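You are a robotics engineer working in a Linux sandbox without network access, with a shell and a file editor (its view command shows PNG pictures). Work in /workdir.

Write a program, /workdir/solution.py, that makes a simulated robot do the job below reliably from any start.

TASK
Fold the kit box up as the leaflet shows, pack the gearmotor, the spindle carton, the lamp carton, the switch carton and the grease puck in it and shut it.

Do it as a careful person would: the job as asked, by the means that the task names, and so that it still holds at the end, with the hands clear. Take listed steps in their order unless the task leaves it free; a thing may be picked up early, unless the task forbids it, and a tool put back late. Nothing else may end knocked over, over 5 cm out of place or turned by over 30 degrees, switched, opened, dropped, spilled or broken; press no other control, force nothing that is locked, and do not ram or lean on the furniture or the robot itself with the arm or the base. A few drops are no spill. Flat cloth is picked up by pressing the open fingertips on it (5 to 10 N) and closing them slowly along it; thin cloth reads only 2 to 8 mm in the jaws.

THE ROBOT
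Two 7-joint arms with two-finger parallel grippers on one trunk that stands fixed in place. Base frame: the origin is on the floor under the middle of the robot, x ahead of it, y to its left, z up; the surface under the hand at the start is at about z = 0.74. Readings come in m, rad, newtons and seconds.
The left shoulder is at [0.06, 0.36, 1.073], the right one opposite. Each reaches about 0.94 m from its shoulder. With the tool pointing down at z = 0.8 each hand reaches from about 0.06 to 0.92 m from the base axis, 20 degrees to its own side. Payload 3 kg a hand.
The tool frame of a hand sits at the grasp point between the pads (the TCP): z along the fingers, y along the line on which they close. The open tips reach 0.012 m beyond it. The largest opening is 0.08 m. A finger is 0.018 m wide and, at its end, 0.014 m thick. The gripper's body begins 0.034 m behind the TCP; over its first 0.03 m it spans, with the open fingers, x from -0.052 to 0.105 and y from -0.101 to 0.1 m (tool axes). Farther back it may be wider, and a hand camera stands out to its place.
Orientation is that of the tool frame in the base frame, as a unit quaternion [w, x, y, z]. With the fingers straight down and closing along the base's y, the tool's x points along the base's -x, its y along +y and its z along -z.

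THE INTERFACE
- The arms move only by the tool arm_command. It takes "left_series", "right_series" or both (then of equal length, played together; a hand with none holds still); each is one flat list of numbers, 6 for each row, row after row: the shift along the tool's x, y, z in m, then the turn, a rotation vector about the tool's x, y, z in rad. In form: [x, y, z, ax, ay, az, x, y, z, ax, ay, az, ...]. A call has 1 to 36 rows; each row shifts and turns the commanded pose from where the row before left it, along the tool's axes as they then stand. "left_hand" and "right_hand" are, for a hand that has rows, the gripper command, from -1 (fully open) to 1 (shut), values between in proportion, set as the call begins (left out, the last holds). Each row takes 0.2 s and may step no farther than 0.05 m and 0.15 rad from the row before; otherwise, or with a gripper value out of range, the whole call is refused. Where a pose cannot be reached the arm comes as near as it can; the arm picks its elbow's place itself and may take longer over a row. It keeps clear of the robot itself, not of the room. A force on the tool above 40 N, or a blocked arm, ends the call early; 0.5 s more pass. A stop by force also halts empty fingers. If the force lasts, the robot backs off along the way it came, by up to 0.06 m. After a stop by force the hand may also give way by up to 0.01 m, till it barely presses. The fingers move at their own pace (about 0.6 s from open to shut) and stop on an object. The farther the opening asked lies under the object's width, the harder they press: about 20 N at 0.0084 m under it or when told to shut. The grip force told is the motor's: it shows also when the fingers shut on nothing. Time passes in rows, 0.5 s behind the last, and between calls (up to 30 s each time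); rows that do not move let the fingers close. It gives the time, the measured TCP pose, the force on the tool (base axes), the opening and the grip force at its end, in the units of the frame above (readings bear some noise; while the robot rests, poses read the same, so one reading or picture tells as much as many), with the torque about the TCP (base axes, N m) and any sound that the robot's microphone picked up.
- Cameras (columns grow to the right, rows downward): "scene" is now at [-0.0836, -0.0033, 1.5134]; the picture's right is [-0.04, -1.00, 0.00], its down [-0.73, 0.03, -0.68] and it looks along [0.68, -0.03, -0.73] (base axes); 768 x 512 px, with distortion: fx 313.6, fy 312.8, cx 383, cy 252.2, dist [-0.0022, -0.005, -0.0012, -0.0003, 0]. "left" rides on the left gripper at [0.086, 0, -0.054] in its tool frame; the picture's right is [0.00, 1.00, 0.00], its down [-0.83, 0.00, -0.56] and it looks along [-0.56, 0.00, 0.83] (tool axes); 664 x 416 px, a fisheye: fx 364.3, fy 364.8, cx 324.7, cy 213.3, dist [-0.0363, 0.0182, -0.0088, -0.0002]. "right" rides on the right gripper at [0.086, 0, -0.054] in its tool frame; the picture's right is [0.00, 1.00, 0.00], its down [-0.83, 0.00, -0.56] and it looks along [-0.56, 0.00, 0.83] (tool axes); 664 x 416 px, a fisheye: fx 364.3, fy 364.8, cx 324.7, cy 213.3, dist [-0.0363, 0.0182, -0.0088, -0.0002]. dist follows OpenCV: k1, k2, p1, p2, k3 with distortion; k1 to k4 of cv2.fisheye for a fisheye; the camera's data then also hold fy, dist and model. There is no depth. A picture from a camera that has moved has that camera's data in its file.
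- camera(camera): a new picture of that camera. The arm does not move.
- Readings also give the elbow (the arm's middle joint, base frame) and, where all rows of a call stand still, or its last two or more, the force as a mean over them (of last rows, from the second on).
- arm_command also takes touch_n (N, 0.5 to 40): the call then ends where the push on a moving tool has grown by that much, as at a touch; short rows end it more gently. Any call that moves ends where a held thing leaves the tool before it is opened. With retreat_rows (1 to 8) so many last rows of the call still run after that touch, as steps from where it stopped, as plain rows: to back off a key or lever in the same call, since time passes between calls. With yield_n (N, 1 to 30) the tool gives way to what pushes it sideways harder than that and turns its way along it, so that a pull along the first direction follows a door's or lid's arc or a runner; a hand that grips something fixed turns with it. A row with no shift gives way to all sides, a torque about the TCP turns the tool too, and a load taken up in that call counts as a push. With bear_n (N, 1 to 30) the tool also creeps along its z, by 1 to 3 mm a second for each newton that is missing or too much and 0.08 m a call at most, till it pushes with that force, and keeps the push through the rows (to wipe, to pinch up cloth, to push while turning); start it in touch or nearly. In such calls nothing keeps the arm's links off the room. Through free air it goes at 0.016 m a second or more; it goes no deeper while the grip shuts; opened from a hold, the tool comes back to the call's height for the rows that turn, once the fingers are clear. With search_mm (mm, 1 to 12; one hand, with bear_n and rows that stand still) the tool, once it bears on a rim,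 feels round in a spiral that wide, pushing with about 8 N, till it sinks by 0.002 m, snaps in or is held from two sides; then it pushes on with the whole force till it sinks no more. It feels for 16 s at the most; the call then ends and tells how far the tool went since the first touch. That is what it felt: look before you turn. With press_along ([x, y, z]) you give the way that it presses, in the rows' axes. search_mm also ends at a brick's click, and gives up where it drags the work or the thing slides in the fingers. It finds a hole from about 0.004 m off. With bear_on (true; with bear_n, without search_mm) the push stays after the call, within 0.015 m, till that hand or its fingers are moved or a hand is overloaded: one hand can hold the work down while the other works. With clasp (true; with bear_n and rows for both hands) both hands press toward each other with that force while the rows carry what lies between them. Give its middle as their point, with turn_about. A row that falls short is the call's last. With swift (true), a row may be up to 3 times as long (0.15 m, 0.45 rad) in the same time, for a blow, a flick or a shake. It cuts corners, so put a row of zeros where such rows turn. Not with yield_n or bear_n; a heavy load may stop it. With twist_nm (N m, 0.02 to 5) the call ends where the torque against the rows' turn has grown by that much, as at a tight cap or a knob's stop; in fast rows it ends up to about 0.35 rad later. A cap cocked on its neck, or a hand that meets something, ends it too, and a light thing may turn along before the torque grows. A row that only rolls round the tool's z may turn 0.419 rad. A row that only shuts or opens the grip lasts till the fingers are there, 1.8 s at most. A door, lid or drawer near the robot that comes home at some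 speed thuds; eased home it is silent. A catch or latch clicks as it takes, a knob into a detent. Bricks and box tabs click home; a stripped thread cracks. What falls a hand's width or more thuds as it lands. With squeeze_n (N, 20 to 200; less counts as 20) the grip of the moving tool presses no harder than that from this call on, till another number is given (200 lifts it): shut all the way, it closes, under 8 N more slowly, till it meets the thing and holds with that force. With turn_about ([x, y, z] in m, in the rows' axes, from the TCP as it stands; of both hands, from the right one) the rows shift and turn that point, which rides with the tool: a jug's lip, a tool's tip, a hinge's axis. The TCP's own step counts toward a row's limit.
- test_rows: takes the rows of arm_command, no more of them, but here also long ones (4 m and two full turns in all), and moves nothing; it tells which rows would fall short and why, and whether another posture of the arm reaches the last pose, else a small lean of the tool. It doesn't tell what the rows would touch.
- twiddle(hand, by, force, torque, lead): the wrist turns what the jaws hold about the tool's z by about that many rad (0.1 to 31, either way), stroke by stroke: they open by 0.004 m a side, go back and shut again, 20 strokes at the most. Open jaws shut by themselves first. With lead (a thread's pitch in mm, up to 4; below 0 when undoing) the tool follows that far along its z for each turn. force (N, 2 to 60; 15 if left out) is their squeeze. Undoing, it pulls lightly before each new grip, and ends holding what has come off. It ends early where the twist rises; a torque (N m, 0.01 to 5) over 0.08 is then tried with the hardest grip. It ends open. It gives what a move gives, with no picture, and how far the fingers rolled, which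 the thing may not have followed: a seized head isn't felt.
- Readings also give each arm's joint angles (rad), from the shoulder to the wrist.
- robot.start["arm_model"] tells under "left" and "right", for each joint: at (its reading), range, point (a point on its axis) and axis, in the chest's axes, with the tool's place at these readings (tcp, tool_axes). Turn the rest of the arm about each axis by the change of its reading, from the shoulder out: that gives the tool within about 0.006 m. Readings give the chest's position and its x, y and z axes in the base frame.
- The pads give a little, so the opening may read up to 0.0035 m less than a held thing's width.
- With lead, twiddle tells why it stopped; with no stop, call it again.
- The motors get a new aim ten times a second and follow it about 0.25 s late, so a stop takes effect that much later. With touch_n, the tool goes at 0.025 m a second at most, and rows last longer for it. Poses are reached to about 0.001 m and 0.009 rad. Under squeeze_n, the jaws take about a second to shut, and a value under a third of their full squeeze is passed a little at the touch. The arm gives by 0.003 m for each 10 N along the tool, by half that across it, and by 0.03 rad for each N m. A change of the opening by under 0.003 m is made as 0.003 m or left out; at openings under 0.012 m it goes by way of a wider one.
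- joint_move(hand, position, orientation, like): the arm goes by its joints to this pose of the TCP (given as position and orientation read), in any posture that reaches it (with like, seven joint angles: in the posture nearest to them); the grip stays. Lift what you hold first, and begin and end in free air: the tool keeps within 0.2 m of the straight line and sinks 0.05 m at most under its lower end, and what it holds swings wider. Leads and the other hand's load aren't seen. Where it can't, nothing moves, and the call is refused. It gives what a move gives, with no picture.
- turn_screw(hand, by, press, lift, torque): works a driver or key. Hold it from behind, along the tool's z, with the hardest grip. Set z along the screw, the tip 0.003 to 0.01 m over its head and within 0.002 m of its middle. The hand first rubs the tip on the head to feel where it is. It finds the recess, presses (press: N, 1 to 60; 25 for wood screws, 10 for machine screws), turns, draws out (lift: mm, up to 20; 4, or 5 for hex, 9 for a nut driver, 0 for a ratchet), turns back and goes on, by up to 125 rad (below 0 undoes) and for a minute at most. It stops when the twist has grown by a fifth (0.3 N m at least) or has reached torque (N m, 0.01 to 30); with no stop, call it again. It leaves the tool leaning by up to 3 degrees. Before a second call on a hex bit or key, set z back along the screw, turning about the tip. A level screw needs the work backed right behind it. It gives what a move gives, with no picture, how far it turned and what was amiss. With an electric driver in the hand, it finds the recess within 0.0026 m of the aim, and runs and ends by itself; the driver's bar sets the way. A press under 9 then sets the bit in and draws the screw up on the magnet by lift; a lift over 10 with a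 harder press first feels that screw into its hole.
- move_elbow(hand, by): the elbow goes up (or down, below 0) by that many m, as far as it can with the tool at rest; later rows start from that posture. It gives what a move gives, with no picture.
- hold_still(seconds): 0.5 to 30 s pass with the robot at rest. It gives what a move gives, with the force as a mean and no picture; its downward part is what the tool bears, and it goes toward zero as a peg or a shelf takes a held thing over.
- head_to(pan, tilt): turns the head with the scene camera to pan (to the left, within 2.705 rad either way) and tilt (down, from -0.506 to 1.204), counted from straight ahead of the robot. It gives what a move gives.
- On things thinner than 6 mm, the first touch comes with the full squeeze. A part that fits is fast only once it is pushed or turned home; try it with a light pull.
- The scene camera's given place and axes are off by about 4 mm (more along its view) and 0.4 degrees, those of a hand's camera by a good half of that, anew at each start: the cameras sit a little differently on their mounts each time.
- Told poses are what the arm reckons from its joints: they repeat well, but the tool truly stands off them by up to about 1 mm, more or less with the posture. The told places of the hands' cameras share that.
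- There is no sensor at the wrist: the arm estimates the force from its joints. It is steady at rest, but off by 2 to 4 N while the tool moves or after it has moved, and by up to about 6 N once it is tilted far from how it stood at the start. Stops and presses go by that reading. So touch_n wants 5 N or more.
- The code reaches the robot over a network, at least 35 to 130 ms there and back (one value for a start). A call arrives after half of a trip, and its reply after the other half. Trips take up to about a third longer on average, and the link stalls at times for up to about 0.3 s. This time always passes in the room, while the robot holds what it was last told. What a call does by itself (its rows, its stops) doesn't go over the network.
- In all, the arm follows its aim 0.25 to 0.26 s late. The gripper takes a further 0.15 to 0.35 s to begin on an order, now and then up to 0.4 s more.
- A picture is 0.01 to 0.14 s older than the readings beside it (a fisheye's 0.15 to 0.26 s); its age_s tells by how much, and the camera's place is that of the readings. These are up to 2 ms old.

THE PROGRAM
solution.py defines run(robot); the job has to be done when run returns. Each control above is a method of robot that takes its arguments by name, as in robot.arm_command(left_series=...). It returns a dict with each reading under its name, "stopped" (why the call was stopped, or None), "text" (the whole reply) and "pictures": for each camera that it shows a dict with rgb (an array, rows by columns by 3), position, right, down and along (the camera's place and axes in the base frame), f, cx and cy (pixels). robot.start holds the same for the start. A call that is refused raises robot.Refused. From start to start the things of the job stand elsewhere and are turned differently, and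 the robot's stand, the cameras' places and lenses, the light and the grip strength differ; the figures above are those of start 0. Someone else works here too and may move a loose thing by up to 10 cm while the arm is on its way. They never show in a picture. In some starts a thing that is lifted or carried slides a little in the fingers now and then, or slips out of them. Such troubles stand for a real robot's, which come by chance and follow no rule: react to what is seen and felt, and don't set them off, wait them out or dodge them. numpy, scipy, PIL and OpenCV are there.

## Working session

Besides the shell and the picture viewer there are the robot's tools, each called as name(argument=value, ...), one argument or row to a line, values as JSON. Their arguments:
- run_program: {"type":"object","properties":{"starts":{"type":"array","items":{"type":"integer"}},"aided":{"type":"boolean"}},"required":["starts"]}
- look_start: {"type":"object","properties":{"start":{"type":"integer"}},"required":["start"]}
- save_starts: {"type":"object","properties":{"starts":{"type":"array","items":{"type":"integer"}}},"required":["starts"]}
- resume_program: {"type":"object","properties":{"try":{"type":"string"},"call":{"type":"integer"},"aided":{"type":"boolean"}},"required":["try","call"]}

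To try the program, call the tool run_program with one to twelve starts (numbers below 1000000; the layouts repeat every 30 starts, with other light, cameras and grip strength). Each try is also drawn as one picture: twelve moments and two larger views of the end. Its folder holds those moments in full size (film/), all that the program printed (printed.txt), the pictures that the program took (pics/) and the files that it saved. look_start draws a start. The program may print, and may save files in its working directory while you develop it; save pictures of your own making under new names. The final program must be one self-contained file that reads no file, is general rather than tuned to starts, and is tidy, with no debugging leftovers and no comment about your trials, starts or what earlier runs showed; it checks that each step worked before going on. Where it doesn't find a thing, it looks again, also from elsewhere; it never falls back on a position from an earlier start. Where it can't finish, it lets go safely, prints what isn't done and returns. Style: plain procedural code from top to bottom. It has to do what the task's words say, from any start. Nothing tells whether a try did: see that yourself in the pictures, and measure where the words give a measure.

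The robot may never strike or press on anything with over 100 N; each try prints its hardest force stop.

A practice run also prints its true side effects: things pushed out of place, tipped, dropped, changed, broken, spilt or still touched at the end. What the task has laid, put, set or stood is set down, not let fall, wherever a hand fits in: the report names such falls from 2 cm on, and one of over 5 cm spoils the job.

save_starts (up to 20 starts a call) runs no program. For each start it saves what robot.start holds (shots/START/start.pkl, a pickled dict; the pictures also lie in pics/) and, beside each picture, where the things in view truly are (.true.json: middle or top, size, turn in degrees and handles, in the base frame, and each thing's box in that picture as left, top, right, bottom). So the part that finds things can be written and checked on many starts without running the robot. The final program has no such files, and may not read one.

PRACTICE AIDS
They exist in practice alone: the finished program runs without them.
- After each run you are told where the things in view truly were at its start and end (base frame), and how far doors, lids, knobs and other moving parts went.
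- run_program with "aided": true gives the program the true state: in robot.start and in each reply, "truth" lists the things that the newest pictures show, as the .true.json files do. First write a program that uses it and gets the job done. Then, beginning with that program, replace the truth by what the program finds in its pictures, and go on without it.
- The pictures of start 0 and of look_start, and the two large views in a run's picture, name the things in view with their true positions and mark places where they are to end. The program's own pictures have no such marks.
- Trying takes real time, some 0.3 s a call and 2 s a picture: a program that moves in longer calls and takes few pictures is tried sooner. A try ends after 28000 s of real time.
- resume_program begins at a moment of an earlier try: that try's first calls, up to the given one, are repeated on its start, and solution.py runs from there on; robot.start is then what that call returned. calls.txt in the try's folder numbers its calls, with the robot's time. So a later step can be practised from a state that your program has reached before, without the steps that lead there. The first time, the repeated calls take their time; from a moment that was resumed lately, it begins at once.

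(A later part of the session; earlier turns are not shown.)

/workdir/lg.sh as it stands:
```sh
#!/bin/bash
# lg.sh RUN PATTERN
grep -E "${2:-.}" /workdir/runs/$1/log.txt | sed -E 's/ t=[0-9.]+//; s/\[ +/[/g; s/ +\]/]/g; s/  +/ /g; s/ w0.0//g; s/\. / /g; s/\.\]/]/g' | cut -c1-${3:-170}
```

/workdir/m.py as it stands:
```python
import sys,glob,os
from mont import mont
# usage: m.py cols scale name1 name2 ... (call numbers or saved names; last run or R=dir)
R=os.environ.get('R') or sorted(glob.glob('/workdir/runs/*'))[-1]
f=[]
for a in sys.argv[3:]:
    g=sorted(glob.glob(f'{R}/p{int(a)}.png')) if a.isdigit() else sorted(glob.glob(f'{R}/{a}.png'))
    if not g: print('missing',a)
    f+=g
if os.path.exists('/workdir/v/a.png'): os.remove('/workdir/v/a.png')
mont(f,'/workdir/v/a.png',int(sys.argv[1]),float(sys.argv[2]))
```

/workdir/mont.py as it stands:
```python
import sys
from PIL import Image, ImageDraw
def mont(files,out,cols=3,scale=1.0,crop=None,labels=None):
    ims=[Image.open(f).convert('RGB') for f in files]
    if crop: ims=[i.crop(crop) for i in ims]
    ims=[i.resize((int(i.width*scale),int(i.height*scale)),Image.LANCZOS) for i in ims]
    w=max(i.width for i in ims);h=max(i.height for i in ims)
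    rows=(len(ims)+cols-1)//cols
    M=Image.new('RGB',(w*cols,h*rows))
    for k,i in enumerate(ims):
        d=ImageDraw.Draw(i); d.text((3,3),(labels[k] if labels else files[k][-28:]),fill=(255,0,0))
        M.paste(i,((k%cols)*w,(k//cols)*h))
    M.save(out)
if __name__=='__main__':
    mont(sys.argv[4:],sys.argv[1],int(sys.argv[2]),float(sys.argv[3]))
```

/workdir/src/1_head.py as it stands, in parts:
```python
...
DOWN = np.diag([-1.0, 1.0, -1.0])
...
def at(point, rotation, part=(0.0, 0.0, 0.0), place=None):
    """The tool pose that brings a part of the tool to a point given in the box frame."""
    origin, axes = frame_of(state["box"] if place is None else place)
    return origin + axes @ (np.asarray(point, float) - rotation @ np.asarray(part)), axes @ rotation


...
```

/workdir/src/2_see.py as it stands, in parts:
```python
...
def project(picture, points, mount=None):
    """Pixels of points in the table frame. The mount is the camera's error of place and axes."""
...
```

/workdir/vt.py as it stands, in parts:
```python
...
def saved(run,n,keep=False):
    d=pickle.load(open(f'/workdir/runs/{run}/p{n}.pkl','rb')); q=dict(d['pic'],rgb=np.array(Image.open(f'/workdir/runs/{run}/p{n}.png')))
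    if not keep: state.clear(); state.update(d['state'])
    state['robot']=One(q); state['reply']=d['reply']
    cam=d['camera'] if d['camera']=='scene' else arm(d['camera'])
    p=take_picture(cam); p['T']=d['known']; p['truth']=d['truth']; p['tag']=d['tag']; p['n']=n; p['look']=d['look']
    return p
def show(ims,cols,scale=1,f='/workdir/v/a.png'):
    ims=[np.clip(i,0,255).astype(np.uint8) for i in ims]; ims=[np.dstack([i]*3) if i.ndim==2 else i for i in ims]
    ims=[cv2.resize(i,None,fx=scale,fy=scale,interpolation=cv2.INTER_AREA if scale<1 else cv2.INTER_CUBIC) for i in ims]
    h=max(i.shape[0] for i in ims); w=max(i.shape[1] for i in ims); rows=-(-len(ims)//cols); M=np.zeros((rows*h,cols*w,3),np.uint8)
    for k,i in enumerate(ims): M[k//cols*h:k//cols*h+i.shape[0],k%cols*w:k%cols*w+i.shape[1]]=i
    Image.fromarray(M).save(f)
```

run_program(
  starts=[1,5,16,14],
  aided=true,
)

```text
start 1: the program ran to its end; ended at 841 s after 427 calls; force stops 2, the hardest at 40 N; side effects: none; picture: runs/059_start1/film.png
truly, at the start (base frame, m): kit box middle [0.57, 0.065, 0.741], turned 155.0 degrees; gearmotor middle [0.682, 0.39, 0.756], turned 165.0 degrees; kit box inside top [0.57, 0.063, 0.743], turned 155.0 degrees; spindle carton middle [0.436, -0.456, 0.757], turned 104.0 degrees; lamp carton middle [0.637, -0.529, 0.756], turned -74.0 degrees; switch carton middle [0.665, -0.318, 0.751], turned -136.0 degrees; grease puck middle [0.468, 0.345, 0.755], turned 71.0 degrees; kit box left lid wing middle [0.566, -0.208, 0.741], turned to 0.0 degrees (shut 90.0, open 0.0); kit box lid flap middle [0.418, -0.264, 0.741], turned to 0.0 degrees (shut 90.0, open 0.0); kit box left back ear middle [0.627, -0.1, 0.741], turned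 to 0.0 degrees (shut 90.0, open 0.0); kit box lid middle [0.467, -0.159, 0.741], turned to 0.0 degrees (shut 90.0, open 0.0); kit box right side middle [0.461, 0.115, 0.741], turned to 0.0 degrees (shut 90.0, open 0.0); kit box right front ear middle [0.514, 0.231, 0.741], turned to -0.0 degrees (shut 90.0, open 0.0); leaflet middle [0.857, -0.091, 0.873], turned -97.0 degrees; kit box front wall middle [0.623, 0.179, 0.741], turned to -0.0 degrees (shut 90.0, open 0.0); kit box right back ear middle [0.408, 0.001, 0.741], turned to 0.0 degrees (shut 90.0, open 0.0)
truly, at the end (base frame, m): kit box wall top middle [0.563, 0.246, 0.79], turned to 88.3 degrees (shut 90.0, open 0.0); kit box front wall middle [0.563, 0.249, 0.766], turned to 89.4 degrees (shut 90.0, open 0.0); kit box inner wall middle [0.563, 0.242, 0.766], turned to 90.9 degrees (shut 90.0, open 0.0); kit box lid flap middle [0.563, 0.237, 0.767], turned to 86.2 degrees (shut 90.0, open 0.0); kit box lid middle [0.558, 0.14, 0.788], turned to 93.5 degrees (shut 90.0, open 0.0); kit box right lid wing middle [0.467, 0.148, 0.769], turned to 94.4 degrees (shut 90.0, open 0.0); kit box right side middle [0.461, 0.152, 0.766], turned to 89.4 degrees (shut 90.0, open 0.0); kit box left side middle [0.655, 0.142, 0.766], turned to 89.4 degrees (shut 90.0, open 0.0); kit box back wall middle [0.553, 0.045, 0.766], turned to 87.5 degrees (shut 90.0, open 0.0); leaflet middle [0.857, -0.091, 0.873], turned -97.0 degrees
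truly, parts that move: kit box left lid wing turns from 90 (shut) to 0 (open) degrees: 0 at the start, 0 to 172 on the way, 96.1 at the end; kit box lid flap turns from 90 (shut) to 0 (open) degrees: 0 at the start, 0 to 123.1 on the way, 86.2 at the end; kit box left back ear turns from 90 (shut) to 0 (open) degrees: 0 at the start, -34 to 168.7 on the way, 89.5 at the end; kit box lid turns from 90 (shut) to 0 (open) degrees: 0 at the start, 0 to 93.5 on the way, 93.5 at the end; kit box right side turns from 90 (shut) to 0 (open) degrees: 0 at the start, 0 to 142.4 on the way, 89.4 at the end; kit box right front ear turns from 90 (shut) to 0 (open) degrees: -0 at the start, -17.3 to 171.8 on the way, 89.6 at the end; kit box front wall turns from 90 (shut) to 0 (open) degrees: -0 at the start, -0 to 89.9 on the way, 89.4 at the end; kit box right back ear turns from 90 (shut) to 0 (open) degrees: 0 at the start, -17.3 to 172 on the way, 89.4 at the end

start 5: the program ran to its end; ended at 692 s after 346 calls; force stops 12, the hardest at 49 N; side effects: gearmotor was let fall 3 cm into its place; lamp carton was let fall 3 cm into its place; picture: runs/059_start5/film.png
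truly, at the start (base frame, m): kit box middle [0.682, -0.032, 0.741], turned 16.0 degrees; gearmotor middle [0.684, 0.517, 0.756], turned -162.0 degrees; kit box inside top [0.682, -0.03, 0.743], turned 16.0 degrees; spindle carton middle [0.633, -0.418, 0.757], turned 41.0 degrees; lamp carton middle [0.892, -0.376, 0.756], turned 3.0 degrees; switch carton middle [0.881, -0.207, 0.751], turned 156.0 degrees; grease puck middle [0.808, 0.323, 0.755], turned -97.0 degrees; kit box left front ear middle [0.6, -0.187, 0.741], turned to -0.0 degrees (shut 90.0, open 0.0); kit box left lid wing middle [0.508, 0.179, 0.741], turned to 0.0 degrees (shut 90.0, open 0.0); kit box left back ear middle [0.532, 0.057, 0.741], turned to 0.0 degrees (shut 90.0, open 0.0); kit box inner wall middle [0.73, -0.205, 0.741], turned to 0.0 degrees (shut 90.0, open 0.0); kit box wall top middle [0.723, -0.179, 0.741], turned to 0.0 degrees (shut 90.0, open 0.0); kit box lid middle [0.616, 0.206, 0.741], turned to 0.0 degrees (shut 90.0, open 0.0); kit box front wall middle [0.716, -0.153, 0.741], turned to -0.0 degrees (shut 90.0, open 0.0); kit box back wall middle [0.648, 0.09, 0.741], turned to -0.0 degrees (shut 90.0, open 0.0); kit box left side middle [0.566, -0.064, 0.741], turned to 0.0 degrees (shut 90.0, open 0.0)
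truly, at the end (base frame, m): kit box middle [0.571, -0.183, 0.741], turned 9.0 degrees; gearmotor middle [0.555, -0.109, 0.759], turned 90.0 degrees; kit box inside top [0.571, -0.181, 0.743], turned 9.0 degrees; spindle carton middle [0.612, -0.154, 0.77], turned -117.0 degrees; lamp carton middle [0.638, -0.215, 0.759], turned 94.0 degrees; switch carton middle [0.528, -0.169, 0.754], turned 178.0 degrees; grease puck middle [0.576, -0.18, 0.758], turned -40.0 degrees; kit box lid flap middle [0.559, -0.103, 0.954], turned to 63.4 degrees (shut 90.0, open 0.0); kit box wall top middle [0.586, -0.28, 0.79], turned to 87.3 degrees (shut 90.0, open 0.0); kit box inner wall middle [0.585, -0.276, 0.766], turned to 91.8 degrees (shut 90.0, open 0.0); kit box front wall middle [0.586, -0.283, 0.766], turned to 89.4 degrees (shut 90.0, open 0.0); kit box right side middle [0.667, -0.168, 0.766], turned to 89.0 degrees (shut 90.0, open 0.0); kit box right lid wing middle [0.644, -0.067, 0.855], turned to 97.0 degrees (shut 90.0, open 0.0); kit box lid middle [0.553, -0.062, 0.856], turned to 78.2 degrees (shut 90.0, open 0.0); kit box left side middle [0.476, -0.197, 0.766], turned to 90.8 degrees (shut 90.0, open 0.0); kit box left lid wing middle [0.466, -0.094, 0.855], turned to 95.1 degrees (shut 90.0, open 0.0)
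truly, parts that move: kit box left front ear turns from 90 (shut) to 0 (open) degrees: -0 at the start, -26 to 171.1 on the way, 89.6 at the end; kit box left lid wing turns from 90 (shut) to 0 (open) degrees: 0 at the start, -0.4 to 170.1 on the way, 95.1 at the end; kit box left back ear turns from 90 (shut) to 0 (open) degrees: 0 at the start, -26 to 172 on the way, 170.4 at the end; kit box inner wall turns from 90 (shut) to 0 (open) degrees: 0 at the start, 0 to 109.6 on the way, 91.8 at the end; kit box wall top turns from 90 (shut) to 0 (open) degrees: 0 at the start, 0 to 97.8 on the way, 87.3 at the end; kit box lid turns from 90 (shut) to 0 (open) degrees: 0 at the start, -0.2 to 127.3 on the way, 78.2 at the end; kit box front wall turns from 90 (shut) to 0 (open) degrees: -0 at the start, -0 to 90.7 on the way, 89.4 at the end; kit box back wall turns from 90 (shut) to 0 (open) degrees: -0 at the start, -0.1 to 87.9 on the way, 26.5 at the end

start 16: the program ran to its end; ended at 752 s after 363 calls; force stops 3, the hardest at 40 N; side effects: none; picture: runs/059_start16/film.png
truly, at the start (base frame, m): kit box middle [0.472, -0.198, 0.741], turned 13.0 degrees; gearmotor middle [0.663, 0.149, 0.756], turned 42.0 degrees; kit box inside top [0.471, -0.196, 0.743], turned 13.0 degrees; spindle carton middle [0.419, -0.515, 0.757], turned 141.0 degrees; lamp carton middle [0.357, -0.423, 0.756], turned 109.0 degrees; switch carton middle [0.6, -0.58, 0.751], turned 94.0 degrees; grease puck middle [0.652, 0.33, 0.755], turned -65.0 degrees; kit box right lid wing middle [0.522, 0.07, 0.741], turned to 0.0 degrees (shut 90.0, open 0.0); kit box right back ear middle [0.56, -0.049, 0.741], turned to 0.0 degrees (shut 90.0, open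 0.0); kit box lid middle [0.415, 0.042, 0.741], turned to -0.0 degrees (shut 90.0, open 0.0); kit box back wall middle [0.443, -0.076, 0.741], turned to -0.0 degrees (shut 90.0, open 0.0); kit box right side middle [0.589, -0.17, 0.741], turned to 0.0 degrees (shut 90.0, open 0.0); kit box lid flap middle [0.388, 0.155, 0.741], turned to 0.0 degrees (shut 90.0, open 0.0); kit box left lid wing middle [0.306, 0.019, 0.741], turned to 0.0 degrees (shut 90.0, open 0.0); kit box left back ear middle [0.326, -0.104, 0.741], turned to 0.0 degrees (shut 90.0, open 0.0); kit box inner wall middle [0.513, -0.373, 0.741], turned to 0.0 degrees (shut 90.0, open 0.0)
truly, at the end (base frame, m): kit box wall top middle [0.446, -0.206, 0.79], turned to 88.1 degrees (shut 90.0, open 0.0); kit box front wall middle [0.446, -0.209, 0.766], turned to 89.4 degrees (shut 90.0, open 0.0); kit box inner wall middle [0.446, -0.202, 0.766], turned to 91.0 degrees (shut 90.0, open 0.0); kit box lid flap middle [0.446, -0.198, 0.767], turned to 86.3 degrees (shut 90.0, open 0.0); kit box lid middle [0.442, -0.101, 0.788], turned to 93.4 degrees (shut 90.0, open 0.0); kit box left lid wing middle [0.352, -0.107, 0.769], turned to 95.7 degrees (shut 90.0, open 0.0); kit box left side middle [0.346, -0.111, 0.766], turned to 89.6 degrees (shut 90.0, open 0.0); kit box right side middle [0.539, -0.104, 0.766], turned to 89.3 degrees (shut 90.0, open 0.0); kit box back wall middle [0.439, -0.005, 0.766], turned to 87.5 degrees (shut 90.0, open 0.0); leaflet middle [0.787, -0.164, 0.873], turned -72.0 degrees
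truly, parts that move: kit box right lid wing turns from 90 (shut) to 0 (open) degrees: 0 at the start, 0 to 172 on the way, 96.7 at the end; kit box right back ear turns from 90 (shut) to 0 (open) degrees: 0 at the start, -32.7 to 167 on the way, 89.5 at the end; kit box lid turns from 90 (shut) to 0 (open) degrees: -0 at the start, -1.2 to 93.4 on the way, 93.4 at the end; kit box back wall turns from 90 (shut) to 0 (open) degrees: -0 at the start, -0.2 to 90.5 on the way, 87.5 at the end; kit box right side turns from 90 (shut) to 0 (open) degrees: 0 at the start, 0 to 148 on the way, 89.3 at the end; kit box lid flap turns from 90 (shut) to 0 (open) degrees: 0 at the start, 0 to 123.6 on the way, 86.3 at the end; kit box left lid wing turns from 90 (shut) to 0 (open) degrees: 0 at the start, -0.5 to 170.5 on the way, 95.7 at the end; kit box left back ear turns from 90 (shut) to 0 (open) degrees: 0 at the start, -27.9 to 171.9 on the way, 89.4 at the end

start 14: the program ran to its end; ended at 724 s after 361 calls; force stops 8, the hardest at 45 N; side effects: none; picture: runs/059_start14/film.png
truly, at the start (base frame, m): kit box middle [0.645, -0.025, 0.741], turned 52.0 degrees; gearmotor middle [0.484, 0.382, 0.756], turned -39.0 degrees; kit box inside top [0.644, -0.024, 0.743], turned 52.0 degrees; spindle carton middle [0.532, -0.357, 0.757], turned 135.0 degrees; lamp carton middle [0.578, -0.263, 0.756], turned 164.0 degrees; switch carton middle [0.686, -0.427, 0.751], turned -173.0 degrees; grease puck middle [0.578, 0.374, 0.755], turned -36.0 degrees; kit box right lid wing middle [0.519, 0.217, 0.741], turned to 0.0 degrees (shut 90.0, open 0.0); kit box left side middle [0.571, -0.119, 0.741], turned to 0.0 degrees (shut 90.0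, open 0.0); kit box right back ear middle [0.622, 0.147, 0.741], turned to 0.0 degrees (shut 90.0, open 0.0); kit box left front ear middle [0.671, -0.198, 0.741], turned to 0.0 degrees (shut 90.0, open 0.0); kit box lid middle [0.452, 0.128, 0.741], turned to -0.0 degrees (shut 90.0, open 0.0); kit box back wall middle [0.547, 0.053, 0.741], turned to -0.0 degrees (shut 90.0, open 0.0); kit box left back ear middle [0.473, -0.042, 0.741], turned to 0.0 degrees (shut 90.0, open 0.0); kit box right side middle [0.72, 0.07, 0.741], turned to -0.0 degrees (shut 90.0, open 0.0); kit box lid flap middle [0.361, 0.2, 0.741], turned to -0.0 degrees (shut 90.0, open 0.0)
truly, at the end (base frame, m): kit box middle [0.56, -0.052, 0.741], turned 23.0 degrees; gearmotor middle [0.521, 0.013, 0.768], turned -75.0 degrees; kit box inside top [0.559, -0.051, 0.743], turned 23.0 degrees; spindle carton middle [0.571, 0.025, 0.77], turned -159.0 degrees; lamp carton middle [0.681, -0.284, 0.756], turned -72.0 degrees; switch carton middle [0.55, -0.253, 0.757], turned -156.0 degrees; grease puck middle [0.573, -0.101, 0.758], turned 20.0 degrees; kit box lid flap middle [0.474, 0.153, 0.955], turned to 56.1 degrees (shut 90.0, open 0.0); kit box right lid wing middle [0.577, 0.141, 0.864], turned to 95.4 degrees (shut 90.0, open 0.0); kit box lid middle [0.488, 0.121, 0.852], turned to 30.6 degrees (shut 90.0, open 0.0); kit box wall top middle [0.598, -0.143, 0.79], turned to 89.4 degrees (shut 90.0, open 0.0); kit box front wall middle [0.599, -0.146, 0.766], turned to 89.4 degrees (shut 90.0, open 0.0); kit box inner wall middle [0.596, -0.14, 0.766], turned to 89.7 degrees (shut 90.0, open 0.0); kit box left lid wing middle [0.41, 0.072, 0.864], turned to 92.3 degrees (shut 90.0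, open 0.0); kit box right back ear middle [0.586, 0.067, 0.766], turned to 86.3 degrees (shut 90.0, open 0.0); kit box back wall middle [0.513, 0.061, 0.754], turned to 31.8 degrees (shut 90.0, open 0.0)
truly, parts that move: kit box right lid wing turns from 90 (shut) to 0 (open) degrees: 0 at the start, 0 to 172 on the way, 95.4 at the end; kit box left side turns from 90 (shut) to 0 (open) degrees: 0 at the start, 0 to 143.6 on the way, 91.6 at the end; kit box right back ear turns from 90 (shut) to 0 (open) degrees: 0 at the start, -34 to 169.4 on the way, 86.3 at the end; kit box left front ear turns from 90 (shut) to 0 (open) degrees: 0 at the start, -20.4 to 172 on the way, 89.6 at the end; kit box lid turns from 90 (shut) to 0 (open) degrees: -0 at the start, -2.7 to 78.3 on the way, 30.6 at the end; kit box back wall turns from 90 (shut) to 0 (open) degrees: -0 at the start, -0.2 to 90.5 on the way, 31.8 at the end; kit box left back ear turns from 90 (shut) to 0 (open) degrees: 0 at the start, -20.4 to 172 on the way, 89.4 at the end; kit box right side turns from 90 (shut) to 0 (open) degrees: -0 at the start, -0 to 148.3 on the way, 89.7 at the end
```

```bash
cd /workdir; ./lg.sh 059_start5 "BOX|TRUE|STOP|thud|reach" 175 | tail -32
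```

```text
[138] lock_front_wall:1013 r:[0.3 -100.1 20.6] F[-2 0 5] w9.0 g36 STOP stopped in row 7 (right hand): the force on the tool passed its limit at 43 N (the readings are from 
[145] pic scene TRUE nfe=90 iw=91 wt=88 fw=89 ffe=90
[147] pic right TRUE ns=89 fs=89
BOX [593.05 -106.91 -1.12] true [593 -108 -1] quality 0.87
[161] pic scene TRUE fw=97
BOX [592.81 -105.44 -0.9] true [593 -106 -1] quality 0.88
[177] pic scene TRUE nw=95
BOX [601.51 -106.25 0.11] true [602 -107 0] quality 0.81
BOX [585.94 -109.99 0.21] true [586 -110 0] quality 0.83
[202] pic scene TRUE flap=63
BOX [590.07 -110.64 0.88] true [590 -111 1] quality 0.81
[218] pic scene TRUE bw=88
BOX [591.74 -111.76 0.85] true [592 -111 1] quality 0.45
[223] pic left TRUE bw=27
[229] pic left TRUE bw=22
[231] set_down:720 l:[-37.3 46.1 51.9] F[1 0 0] w49.0 g21 STOP stopped in row 5 (left hand): the force on the tool changed by as much as was asked; the commanded p 
[234] pic left TRUE bw=20 ns=92
[246] set_down:720 r:[38.6 53.2 66.5] F[0 0 1] w53.4 g9 STOP stopped in row 3 (right hand): the force on the tool changed by as much as was asked; the commanded 
[272] set_down:720 r:[48.2 -42.4 61.2] F[-1 -1 3] w31.4 g11 STOP stopped in row 4 (right hand): the force on the tool changed by as much as was asked; the commanded 
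[316] pic left TRUE bw=5 fbe=55
BOX [588.21 -156.63 8.52] true [588 -157 8] quality 0.78
[328] shut_lid:1081 l:[1.4 77.7 88.2] F[-2 1 6] w79.8 STOP stopped in row 5 (left hand): the force on the tool passed its limit at 44 N (the readings are from 
[329] shut_lid:1081 l:[2.7 77.1 87.3] F[-2 4 6] w79.6 r:[0.2 -180.7 82.3] F[0 0 1] w79.7 STOP stopped in row 5 (left hand): the force on the tool passed its limit at 45 N (the
[330] shut_lid:1081 l:[4 77.8 86.1] F[-2 4 6] w79.9 r:[0.2 -180.3 82.4] F[1 0 1] w79.7 STOP stopped in row 5 (left hand): the force on the tool passed its limit at 44 N (the r
[331] shut_lid:1081 l:[5.1 78 84.9] F[-5 3 7] w79.9 r:[-0.1 -179.9 82.9] F[0 0 2] w79.7 STOP stopped in row 4 (left hand): the force on the tool passed its limit at 42 N (the 
[333] shut_lid:1083 l:[6.5 79.1 82.5] F[-3 4 7] w79.7 r:[-0.4 -96.8 68.9] F[0 -2 2] w79.7 STOP stopped in row 9 (left hand): the force on the tool passed its limit at 42 N (th
[334] shut_lid:1083 l:[8.1 79.8 81.4] F[-2 4 8] w79.7 r:[0.7 -96.3 69] F[-1 -2 2] w79.7 STOP stopped in row 9 (left hand): the force on the tool passed its limit at 41 N (the 
[335] shut_lid:1083 l:[7.6 76.6 74] F[0 6 7] w79.7 r:[-0.5 -97.6 66.1] F[0 -2 2] w79.7 STOP stopped in row 11 (left hand): the force on the tool passed its limit at 42 N (the 
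[336] shut_lid:1083 l:[8.5 76.8 70.1] F[1 2 4] w79.6 r:[0.7 -96.4 64.5] F[1 -2 2] w79.7 STOP stopped in row 11 (left hand): the force on the tool passed its limit at 44 N (the
[337] shut_lid:1084 l:[7.4 76.8 66.2] F[0 0 4] w79.7 r:[-1.4 -111.8 66.3] F[0 -1 1] w79.7 STOP stopped in row 9 (left hand): the force on the tool passed its limit at 41 N (th
[344] pic scene TRUE nbe=170 lid=78 bw=26 fbe=99
BOX [569.63 -181.77 8.98] true [571 -183 9] quality 0.76
```

```bash
cd /workdir && ./lg.sh 059_start14 "BOX|TRUE|STOP|thud|reach" 175 | tail -32
```

```text
BOX [591.58 -108.43 0.48] true [591 -108 1] quality 0.94
[181] lock_front_wall:1013 r:[1.4 -97.4 25.3] F[-2 -1 4] w9.0 g41 STOP stopped in row 7 (right hand): the force on the tool passed its limit at 44 N (the readings are from 
[182] lock_front_wall:1013 l:[-8.1 165.3 20.1] F[-1 1 1] w80.0 r:[3 -97.5 24.9] F[0 0 1] w9.0 g41 STOP stopped in row 8 (right hand): the force on the tool passed its limit at
[183] lock_front_wall:1013 l:[-8 165.7 19.8] F[-3 0 1] w80.0 r:[4.1 -97.3 24.9] F[-3 0 3] w9.0 g41 STOP stopped in row 8 (right hand): the force on the tool passed its limit a
[184] lock_front_wall:1013 l:[-8.1 164.7 19.9] F[-3 0 0] w80.0 r:[5.4 -97.6 24.7] F[-2 0 6] w9.0 g41 STOP stopped in row 8 (right hand): the force on the tool passed its limit
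[190] pic scene TRUE nfe=90 fw=89 wt=90 iw=90 ffe=90
[192] pic right TRUE ns=89 fs=89
BOX [598 -109.1 0.31] true [598 -108 0] quality 0.90
[206] pic scene TRUE fw=97
BOX [596.93 -107.8 0.33] true [597 -107 0] quality 0.87
[222] pic scene TRUE nw=94
BOX [607.98 -107.91 1.64] true [608 -107 2] quality 0.83
BOX [588.47 -109.74 -0.07] true [588 -109 0] quality 0.84
[246] pic scene TRUE flap=64
BOX [592.93 -110.39 0.88] true [593 -109 1] quality 0.81
[262] pic scene TRUE bw=89
BOX [595.36 -112.79 0.94] true [595 -109 1] quality 0.55
[267] pic left TRUE bw=27
[275] set_down:720 l:[-37.1 45.9 63.9] F[-3 1 0] w48.8 g24 STOP stopped in row 2 (left hand): the force on the tool changed by as much as was asked; the commanded p 
[278] pic left TRUE ns=92 bw=25
[289] set_down:720 r:[39.6 53.8 69.1] F[0 1 -3] w53.4 g13 STOP stopped in row 3 (right hand): the force on the tool changed by as much as was asked; the commanded 
[292] pic right TRUE fbe=84 lid=-2 bw=22
[316] set_down:720 r:[-49.3 -40.7 66.9] F[-1 2 -2] w33.9 g18 STOP stopped in row 3 (right hand): the force on the tool changed by as much as was asked; the commanded 
[329] pic left TRUE fbe=86 bw=17
[331] set_down:720 l:[4.8 -36.3 27.9] F[-3 1 1] w40.6 g24 STOP stopped in row 9 (left hand): the force on the tool changed by as much as was asked; the commanded p 
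BOX [594.19 -106.37 18.29] true [594 -105 18] quality 0.74
[340] shut_lid:1074 l:[-0.9 396.9 63.1] F[-3 2 1] r:[0.3 -126 46.3] F[0 0 1] w79.6 STOP stopped in row 35 (right hand): the force on the tool passed its limit at 40 N (the rea
[346] shut_lid:1080 r:[4.8 -135.2 44.4] F[-2 0 -1] w80.0 STOP stopped in row 3 (right hand): the force on the tool passed its limit at 40 N (the readings are from 
[350] shut_lid:1083 l:[3.8 75.8 65.3] F[-6 2 6] w79.6 r:[1.3 -99 67.4] F[-3 -1 3] w80.0 STOP stopped in row 12 (left hand): the force on the tool passed its limit at 40 N (the
[351] shut_lid:1083 l:[5.9 75 63.5] F[-4 5 8] w79.6 r:[-1.1 -100.9 64.4] F[-4 0 4] w80.0 STOP stopped in row 8 (left hand): the force on the tool passed its limit at 40 N (the
[359] pic scene TRUE fw=95 lid=31 bw=32 flap=56
BOX [559.83 -53.26 22.62] true [560 -52 23] quality 0.84
```

```bash
cd /workdir && ./lg.sh 059_start5 "^\[(21[2-9]|22[0-9]|23[0-4]|24[3-9]|26[9]|27[0-4])\]" 170; echo; ./lg.sh 059_start1 "set_down|BOX" 150 | tail -32
```

```text
[212] raise_back_wall:1056 l:[0.2 120.4 107.9] F[-2 4 1] 
[213] raise_back_wall:1056 l:[0.2 111.2 109.5] F[0 3 1] 
[214] raise_back_wall:1057 l:[-0.8 343.7 124.5] F[-2 2 1] 
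[215] raise_back_wall:1058 r:[0.6 -53.2 96.2] F[0 -1 1] 
[216] inspect:1142 l:[2.4 340.4 235.2] F[-1 2 0] r:[-4.1 -170.2 235.5] F[0 0 2] 
[217] inspect:1142 l:[2.4 340.4 235.2] F[-1 2 0] w80.0 r:[-4.1 -170.2 235.6] F[0 -1 1] w80.0 
[218] pic scene TRUE bw=88
[221] park:666 r:[-145.7 -305.6 350.9] F[1 -1 2] w80.0 
[222] pick_up:691 l:[101.7 627.4 92.8] F[1 0 2] w74.0 
[223] pic left TRUE bw=27
[224] pick_up:700 l:[101.7 627.5 63.4] F[1 0 -1] w74.0 
[225] pick_up:701 l:[101.7 627 17.3] F[-1 0 0] w74.0 
[227] pick_up:703 l:[101.7 627 17.4] F[-1 0 0] w49.0 g21 
[228] set_down:716 l:[-37.8 46.2 292.2] F[-2 0 -1] w49.0 g21 
[229] pic left TRUE bw=22
[230] set_down:719 l:[-38.7 46 60.3] F[-1 1 -1] w49.0 g21 
[231] set_down:720 l:[-37.3 46.1 51.9] F[1 0 0] w49.0 g21 STOP stopped in row 5 (left hand): the force on the tool changed by as much as was asked; the commanded p 
[232] set_down:721 l:[-38.6 45.9 52.2] F[0 0 1] w58.1 
[233] set_down:722 l:[-39.2 45.8 126] F[0 0 -2] w58.0 
[234] pic left TRUE bw=20 ns=92
[243] set_down:716 r:[38 53.1 298.9] F[-1 -1 1] w53.3 g8 
[245] set_down:719 r:[38.8 52.9 71] F[-2 -1 9] w53.5 g9 
[246] set_down:720 r:[38.6 53.2 66.5] F[0 0 1] w53.4 g9 STOP stopped in row 3 (right hand): the force on the tool changed by as much as was asked; the commanded 
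[247] set_down:721 r:[37.8 53.5 66.4] F[1 0 1] w62.4 
[248] set_down:722 r:[37.9 53.2 141.9] F[-1 0 1] w62.4 
[269] set_down:716 r:[47.4 -42.8 86.4] F[1 -1 2] w31.4 g11 
[271] set_down:719 r:[47.7 -42.5 65.8] F[0 -1 1] w31.4 g11 
[272] set_down:720 r:[48.2 -42.4 61.2] F[-1 -1 3] w31.4 g11 STOP stopped in row 4 (right hand): the force on the tool changed by as much as was asked; the commanded 
[273] set_down:721 r:[48.2 -42.4 61.3] F[0 0 2] w40.6 
[274] set_down:722 r:[47.8 -42 135.7] F[0 -1 1] w40.6 

BOX [550.84 -110.63 -0.35] true [552 -109 0] quality 0.88
BOX [544.79 -111.27 1.4] true [546 -109 1] quality 0.89
BOX [552.66 -111.54 2.52] true [553 -110 3] quality 0.86
BOX [558.35 -113.27 3.55] true [559 -111 4] quality 0.85
BOX [561.17 -147.57 2.94] true [562 -146 3] quality 0.78
[339] set_down:716 r:[-36.2 46.4 52.9] F[0 -1 -3] w49.0 g12 
[341] set_down:719 r:[-36.3 46.2 53.6] F[0 0 -2] w49.0 g12 
[342] set_down:720 r:[-36.4 45.9 19.7] F[0 0 -1] w49.3 g12 STOP stopped in row 7 (left hand): the force on the tool changed by as much as was asked; t
[343] set_down:721 r:[-36.4 45.9 19.7] F[0 0 0] w58.3 
[344] set_down:722 r:[-37.1 46.4 94.4] F[0 1 -2] w58.3 
[354] set_down:716 l:[36.8 53 86.1] F[0 0 1] w53.4 g5 
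[356] set_down:719 l:[37.2 53 67.3] F[0 0 1] w53.4 g6 
[357] set_down:720 l:[37.9 52.9 27.2] F[0 -1 3] w53.4 g6 
[358] set_down:721 l:[37.7 53 26] F[0 0 2] w62.3 
[359] set_down:722 l:[37.8 52.6 100.9] F[-1 -1 0] w62.3 
[367] set_down:716 l:[46.9 -42.1 74.1] F[-1 0 1] w31.6 g7 
[369] set_down:719 l:[47 -42.5 64.7] F[0 -1 2] w31.6 g7 
[370] set_down:720 l:[47.4 -42.6 24.4] F[2 -1 2] w31.6 g8 
[371] set_down:721 l:[47 -42.5 24] F[1 0 0] w39.7 
[372] set_down:722 l:[47.5 -41.5 98.5] F[0 -1 0] w39.7 
[380] set_down:716 l:[-52.2 -40.4 61.5] F[0 0 0] w33.9 g6 
[382] set_down:719 l:[-52.7 -40.3 61.2] F[-1 0 0] w33.9 g6 
[383] set_down:720 l:[-52.5 -40.3 21.3] F[0 0 4] w33.9 g7 
[384] set_down:721 l:[-52.6 -40.2 20.3] F[0 0 1] w41.8 
[385] set_down:722 l:[-53 -40.3 95] F[0 0 1] w41.8 
[394] set_down:716 r:[3.9 -36 75.3] F[0 0 -1] w40.6 g12 
[396] set_down:719 r:[4 -36.1 62.5] F[0 0 1] w40.6 g11 
[397] set_down:720 r:[3.9 -35.6 22.9] F[1 0 -1] w40.6 g12 
[398] set_down:721 r:[4.1 -35.6 22.1] F[1 0 0] w49.6 
[399] set_down:722 r:[4.2 -36 97.3] F[0 0 0] w49.6 
BOX [561.02 -147.75 2.97] true [562 -146 3] quality 0.78
BOX [557.72 -149.53 2.66] true [558 -147 3] quality 0.65
```

View /workdir/runs/059_start14/film.png

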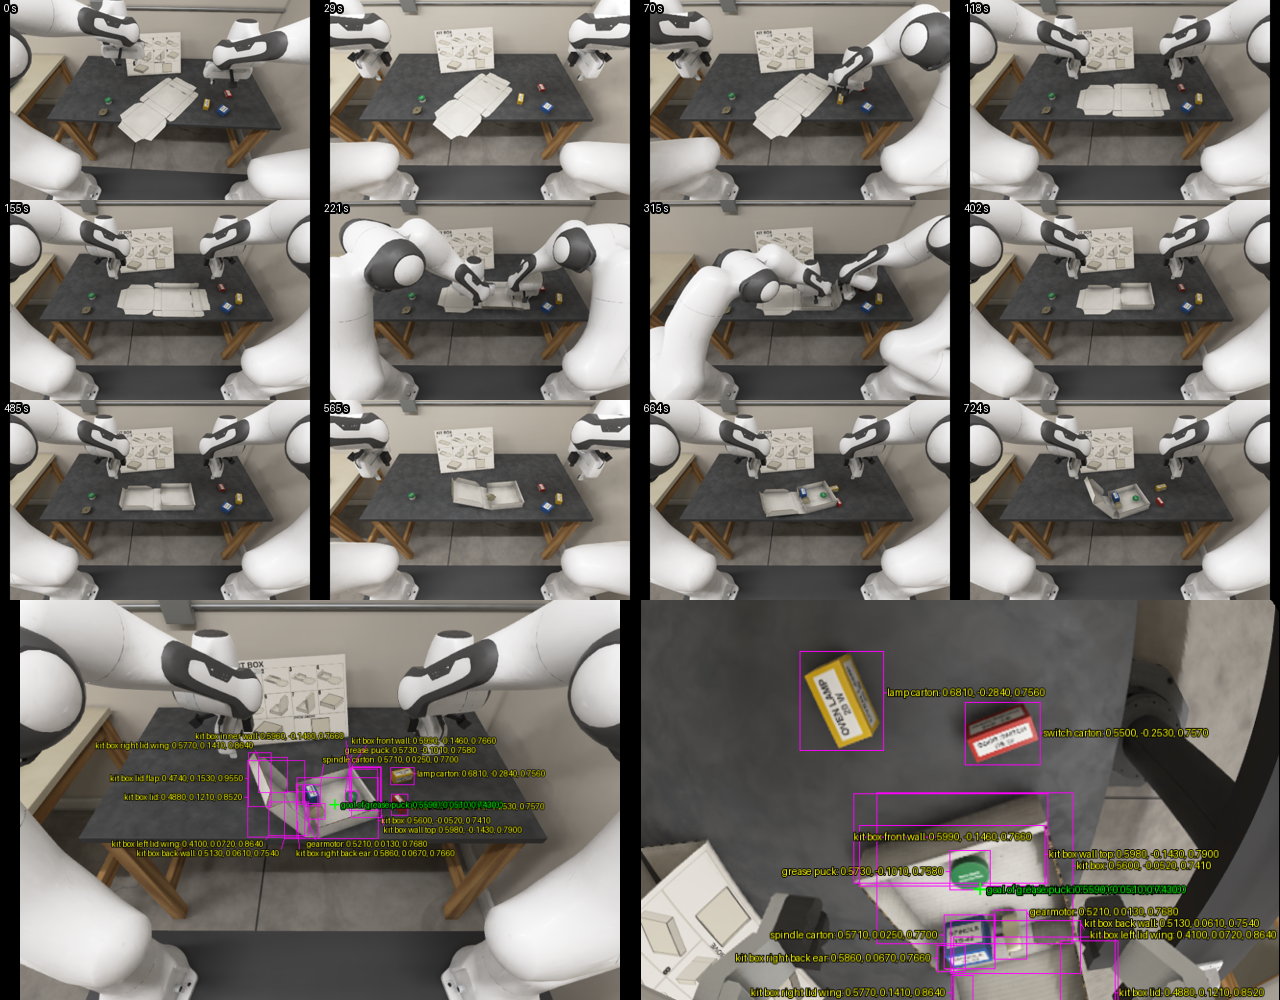

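```bash
cd /workdir && R=runs/059_start5 python3 m.py 3 0.62 218 219 220 223 229 234; ./lg.sh 059_start5 "raise_back" 170;  ./lg.sh 059_start1 "raise_back|bw=" 170; ./lg.sh 059_start16 "bw=|BOX" 170 | tail -8
```

```text
[205] raise_back_wall:1050 l:[0.2 362.1 55.6] F[-1 1 1] w35.8 r:[0.6 -53 20.7] F[0 0 2] 
[206] raise_back_wall:1051 l:[-0.5 352 27.2] F[-2 0 2] w35.8 r:[0.5 -53.1 15.5] F[-5 -3 17] 
[207] raise_back_wall:1052 l:[-0.7 352.5 27.3] F[-2 2 2] w2.6 g36 
[208] raise_back_wall:1053 l:[-0.2 333.2 104.3] F[0 0 2] w2.6 g36 
[209] raise_back_wall:1053 l:[0.1 341.4 82.3] F[1 1 1] w2.6 g36 
[210] raise_back_wall:1054 l:[-0.7 348.7 126.5] F[0 0 -2] w43.6 
[211] raise_back_wall:1055 l:[0.1 403.9 23.8] F[0 0 1] 
[212] raise_back_wall:1056 l:[0.2 120.4 107.9] F[-2 4 1] 
[213] raise_back_wall:1056 l:[0.2 111.2 109.5] F[0 3 1] 
[214] raise_back_wall:1057 l:[-0.8 343.7 124.5] F[-2 2 1] 
[215] raise_back_wall:1058 r:[0.6 -53.2 96.2] F[0 -1 1] 
[307] raise_back_wall:1050 l:[0 361.7 55.7] F[1 0 2] w36.2 r:[0.6 -53.1 21.9] F[-1 -1 0] 
[308] raise_back_wall:1051 l:[-0.4 351.5 27.1] F[1 1 1] w36.2 r:[0.2 -53.1 15.1] F[-6 -3 11] 
[309] raise_back_wall:1052 l:[-0.3 353.2 27.3] F[1 4 0] w2.9 g20 
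[310] raise_back_wall:1053 l:[0.1 333.4 105.6] F[0 0 2] w2.9 g20 
[311] raise_back_wall:1053 l:[0.3 342 83.2] F[0 2 1] w2.9 g20 
[312] raise_back_wall:1054 l:[0 349 126] F[0 0 0] w44.1 
[313] raise_back_wall:1055 l:[0.1 403.6 23.6] F[-1 2 2] 
[314] raise_back_wall:1056 l:[1 122.3 109.2] F[0 8 3] 
[315] raise_back_wall:1056 l:[1 117.8 109.8] F[0 0 1] STOP stopped in row 1 (left hand): the force on the tool passed its limit at 40 N (the readings are from the left fo
[316] raise_back_wall:1056 l:[0.8 111.7 110.8] F[0 2 2] r:[2 -53.5 15] F[0 0 12] 
[317] raise_back_wall:1057 l:[-0.8 344.7 124.6] F[0 1 1] 
[318] raise_back_wall:1058 r:[-0.9 -53.2 95.1] F[1 0 -1] 
[329] pic scene TRUE lid=2 bw=26
[425] pic scene TRUE flap=86 fbe=90 lid=94 bw=88
BOX [439.05 -107.79 0.85] true [440 -109 1] quality 0.83
BOX [443.78 -108.8 1.69] true [444 -110 2] quality 0.78
[265] pic scene TRUE bw=89 nbe=90
BOX [445.29 -109.78 1.6] true [445 -109 2] quality 0.52
[271] pic left TRUE bw=27 nbe=88
BOX [444.94 -107.97 1.8] true [445 -109 2] quality 0.77
[361] pic scene TRUE fbe=90 lid=93 bw=88 flap=86 nbe=89
BOX [442.9 -106.26 1.86] true [443 -108 2] quality 0.80
```

View /workdir/v/a.png

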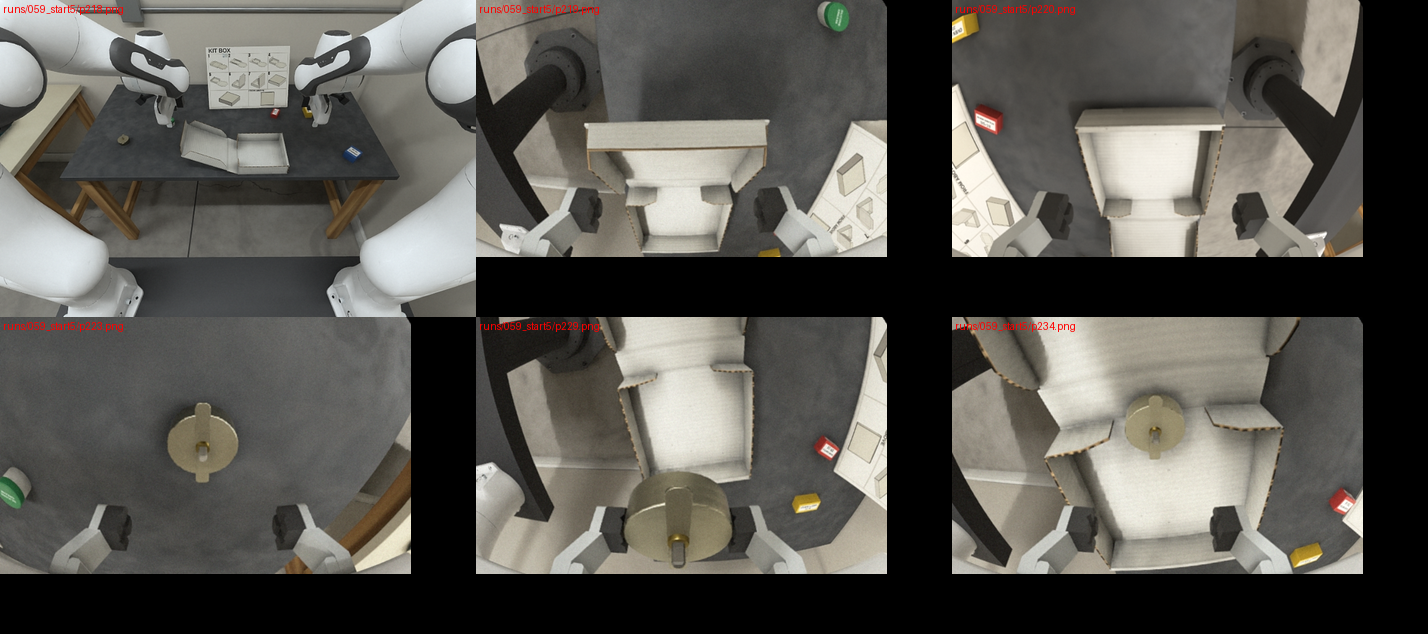

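```bash
cd /workdir; ./lg.sh 059_start16 "TRUE" 100 | head -12; cat vt.py; cat m.py
```

```text
[83] pic scene TRUE fbe=-13 fs=84 ffe=-13
[100] pic scene TRUE nbe=-11 nfe=-11 ns=83
[115] pic scene TRUE fbe=85 fs=76 nbe=88 ns=74
[125] pic scene TRUE ns=83
[144] pic scene TRUE fs=84 nfe=75 ffe=87
[168] pic scene TRUE iw=3 wt=15 fw=22 ns=79
[190] pic scene TRUE iw=91 wt=88 nfe=90 fw=89 ffe=90
[192] pic right TRUE fs=89 ns=89
[215] pic scene TRUE fw=97
[233] pic scene TRUE nw=96
[249] pic scene TRUE flap=65
[265] pic scene TRUE bw=89 nbe=90
"""offline vision helpers"""
import glob,pickle,json,os,numpy as np,cv2
from PIL import Image
for f in sorted(glob.glob('/workdir/src/[0-9]_*.py')): exec(compile(open(f).read(),f,'exec'))
np.set_printoptions(precision=2,suppress=True,linewidth=200)
class One:
    def __init__(s,p): s.p=p
    def camera(s,camera): return {'pictures':{camera:s.p}}
def shot(n,cam='scene'):
    r=pickle.load(open(f'/workdir/shots/{n}/start.pkl','rb')); R=One(r['pictures'][cam]); R.start=r; begin(R)
    p=take_picture(cam); p['T']={t['name']:t for t in json.load(open(f'/workdir/shots/{n}/pics/000_{cam}.true.json'))['things']}
    return p
def saved(run,n,keep=False):
    d=pickle.load(open(f'/workdir/runs/{run}/p{n}.pkl','rb')); q=dict(d['pic'],rgb=np.array(Image.open(f'/workdir/runs/{run}/p{n}.png')))
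    if not keep: state.clear(); state.update(d['state'])
    state['robot']=One(q); state['reply']=d['reply']
    cam=d['camera'] if d['camera']=='scene' else arm(d['camera'])
    p=take_picture(cam); p['T']=d['known']; p['truth']=d['truth']; p['tag']=d['tag']; p['n']=n; p['look']=d['look']
    return p
def show(ims,cols,scale=1,f='/workdir/v/a.png'):
    ims=[np.clip(i,0,255).astype(np.uint8) for i in ims]; ims=[np.dstack([i]*3) if i.ndim==2 else i for i in ims]
    ims=[cv2.resize(i,None,fx=scale,fy=scale,interpolation=cv2.INTER_AREA if scale<1 else cv2.INTER_CUBIC) for i in ims]
    h=max(i.shape[0] for i in ims); w=max(i.shape[1] for i in ims); rows=-(-len(ims)//cols); M=np.zeros((rows*h,cols*w,3),np.uint8)
    for k,i in enumerate(ims): M[k//cols*h:k//cols*h+i.shape[0],k%cols*w:k%cols*w+i.shape[1]]=i
    Image.fromarray(M).save(f)
import sys,glob,os
from mont import mont
# usage: m.py cols scale name1 name2 ... (call numbers or saved names; last run or R=dir)
R=os.environ.get('R') or sorted(glob.glob('/workdir/runs/*'))[-1]
f=[]
for a in sys.argv[3:]:
    g=sorted(glob.glob(f'{R}/p{int(a)}.png')) if a.isdigit() else sorted(glob.glob(f'{R}/{a}.png'))
    if not g: print('missing',a)
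    f+=g
if os.path.exists('/workdir/v/a.png'): os.remove('/workdir/v/a.png')
mont(f,'/workdir/v/a.png',int(sys.argv[1]),float(sys.argv[2]))
```

```bash
cd /workdir && cat > /tmp/q.py <<'E'
import sys; sys.path.insert(0,'/workdir')
from vt import *
ims=[]
for n in (115,168):
    for k in range(3):
        p=saved('059_start16',n+k); c=project(p,at([0,0,0],DOWN)[0]).astype(int)
        if k==0: im=cv2.resize(p['rgb'][c[1]-70:c[1]+55,c[0]-140:c[0]+80],None,fx=2.4,fy=2.4,interpolation=cv2.INTER_CUBIC)
        else: im=p['rgb'][60:416,100:564]
        ims.append(im)
show(ims,3,1)
E
python3 /tmp/q.py
```

```text
(no output)
```

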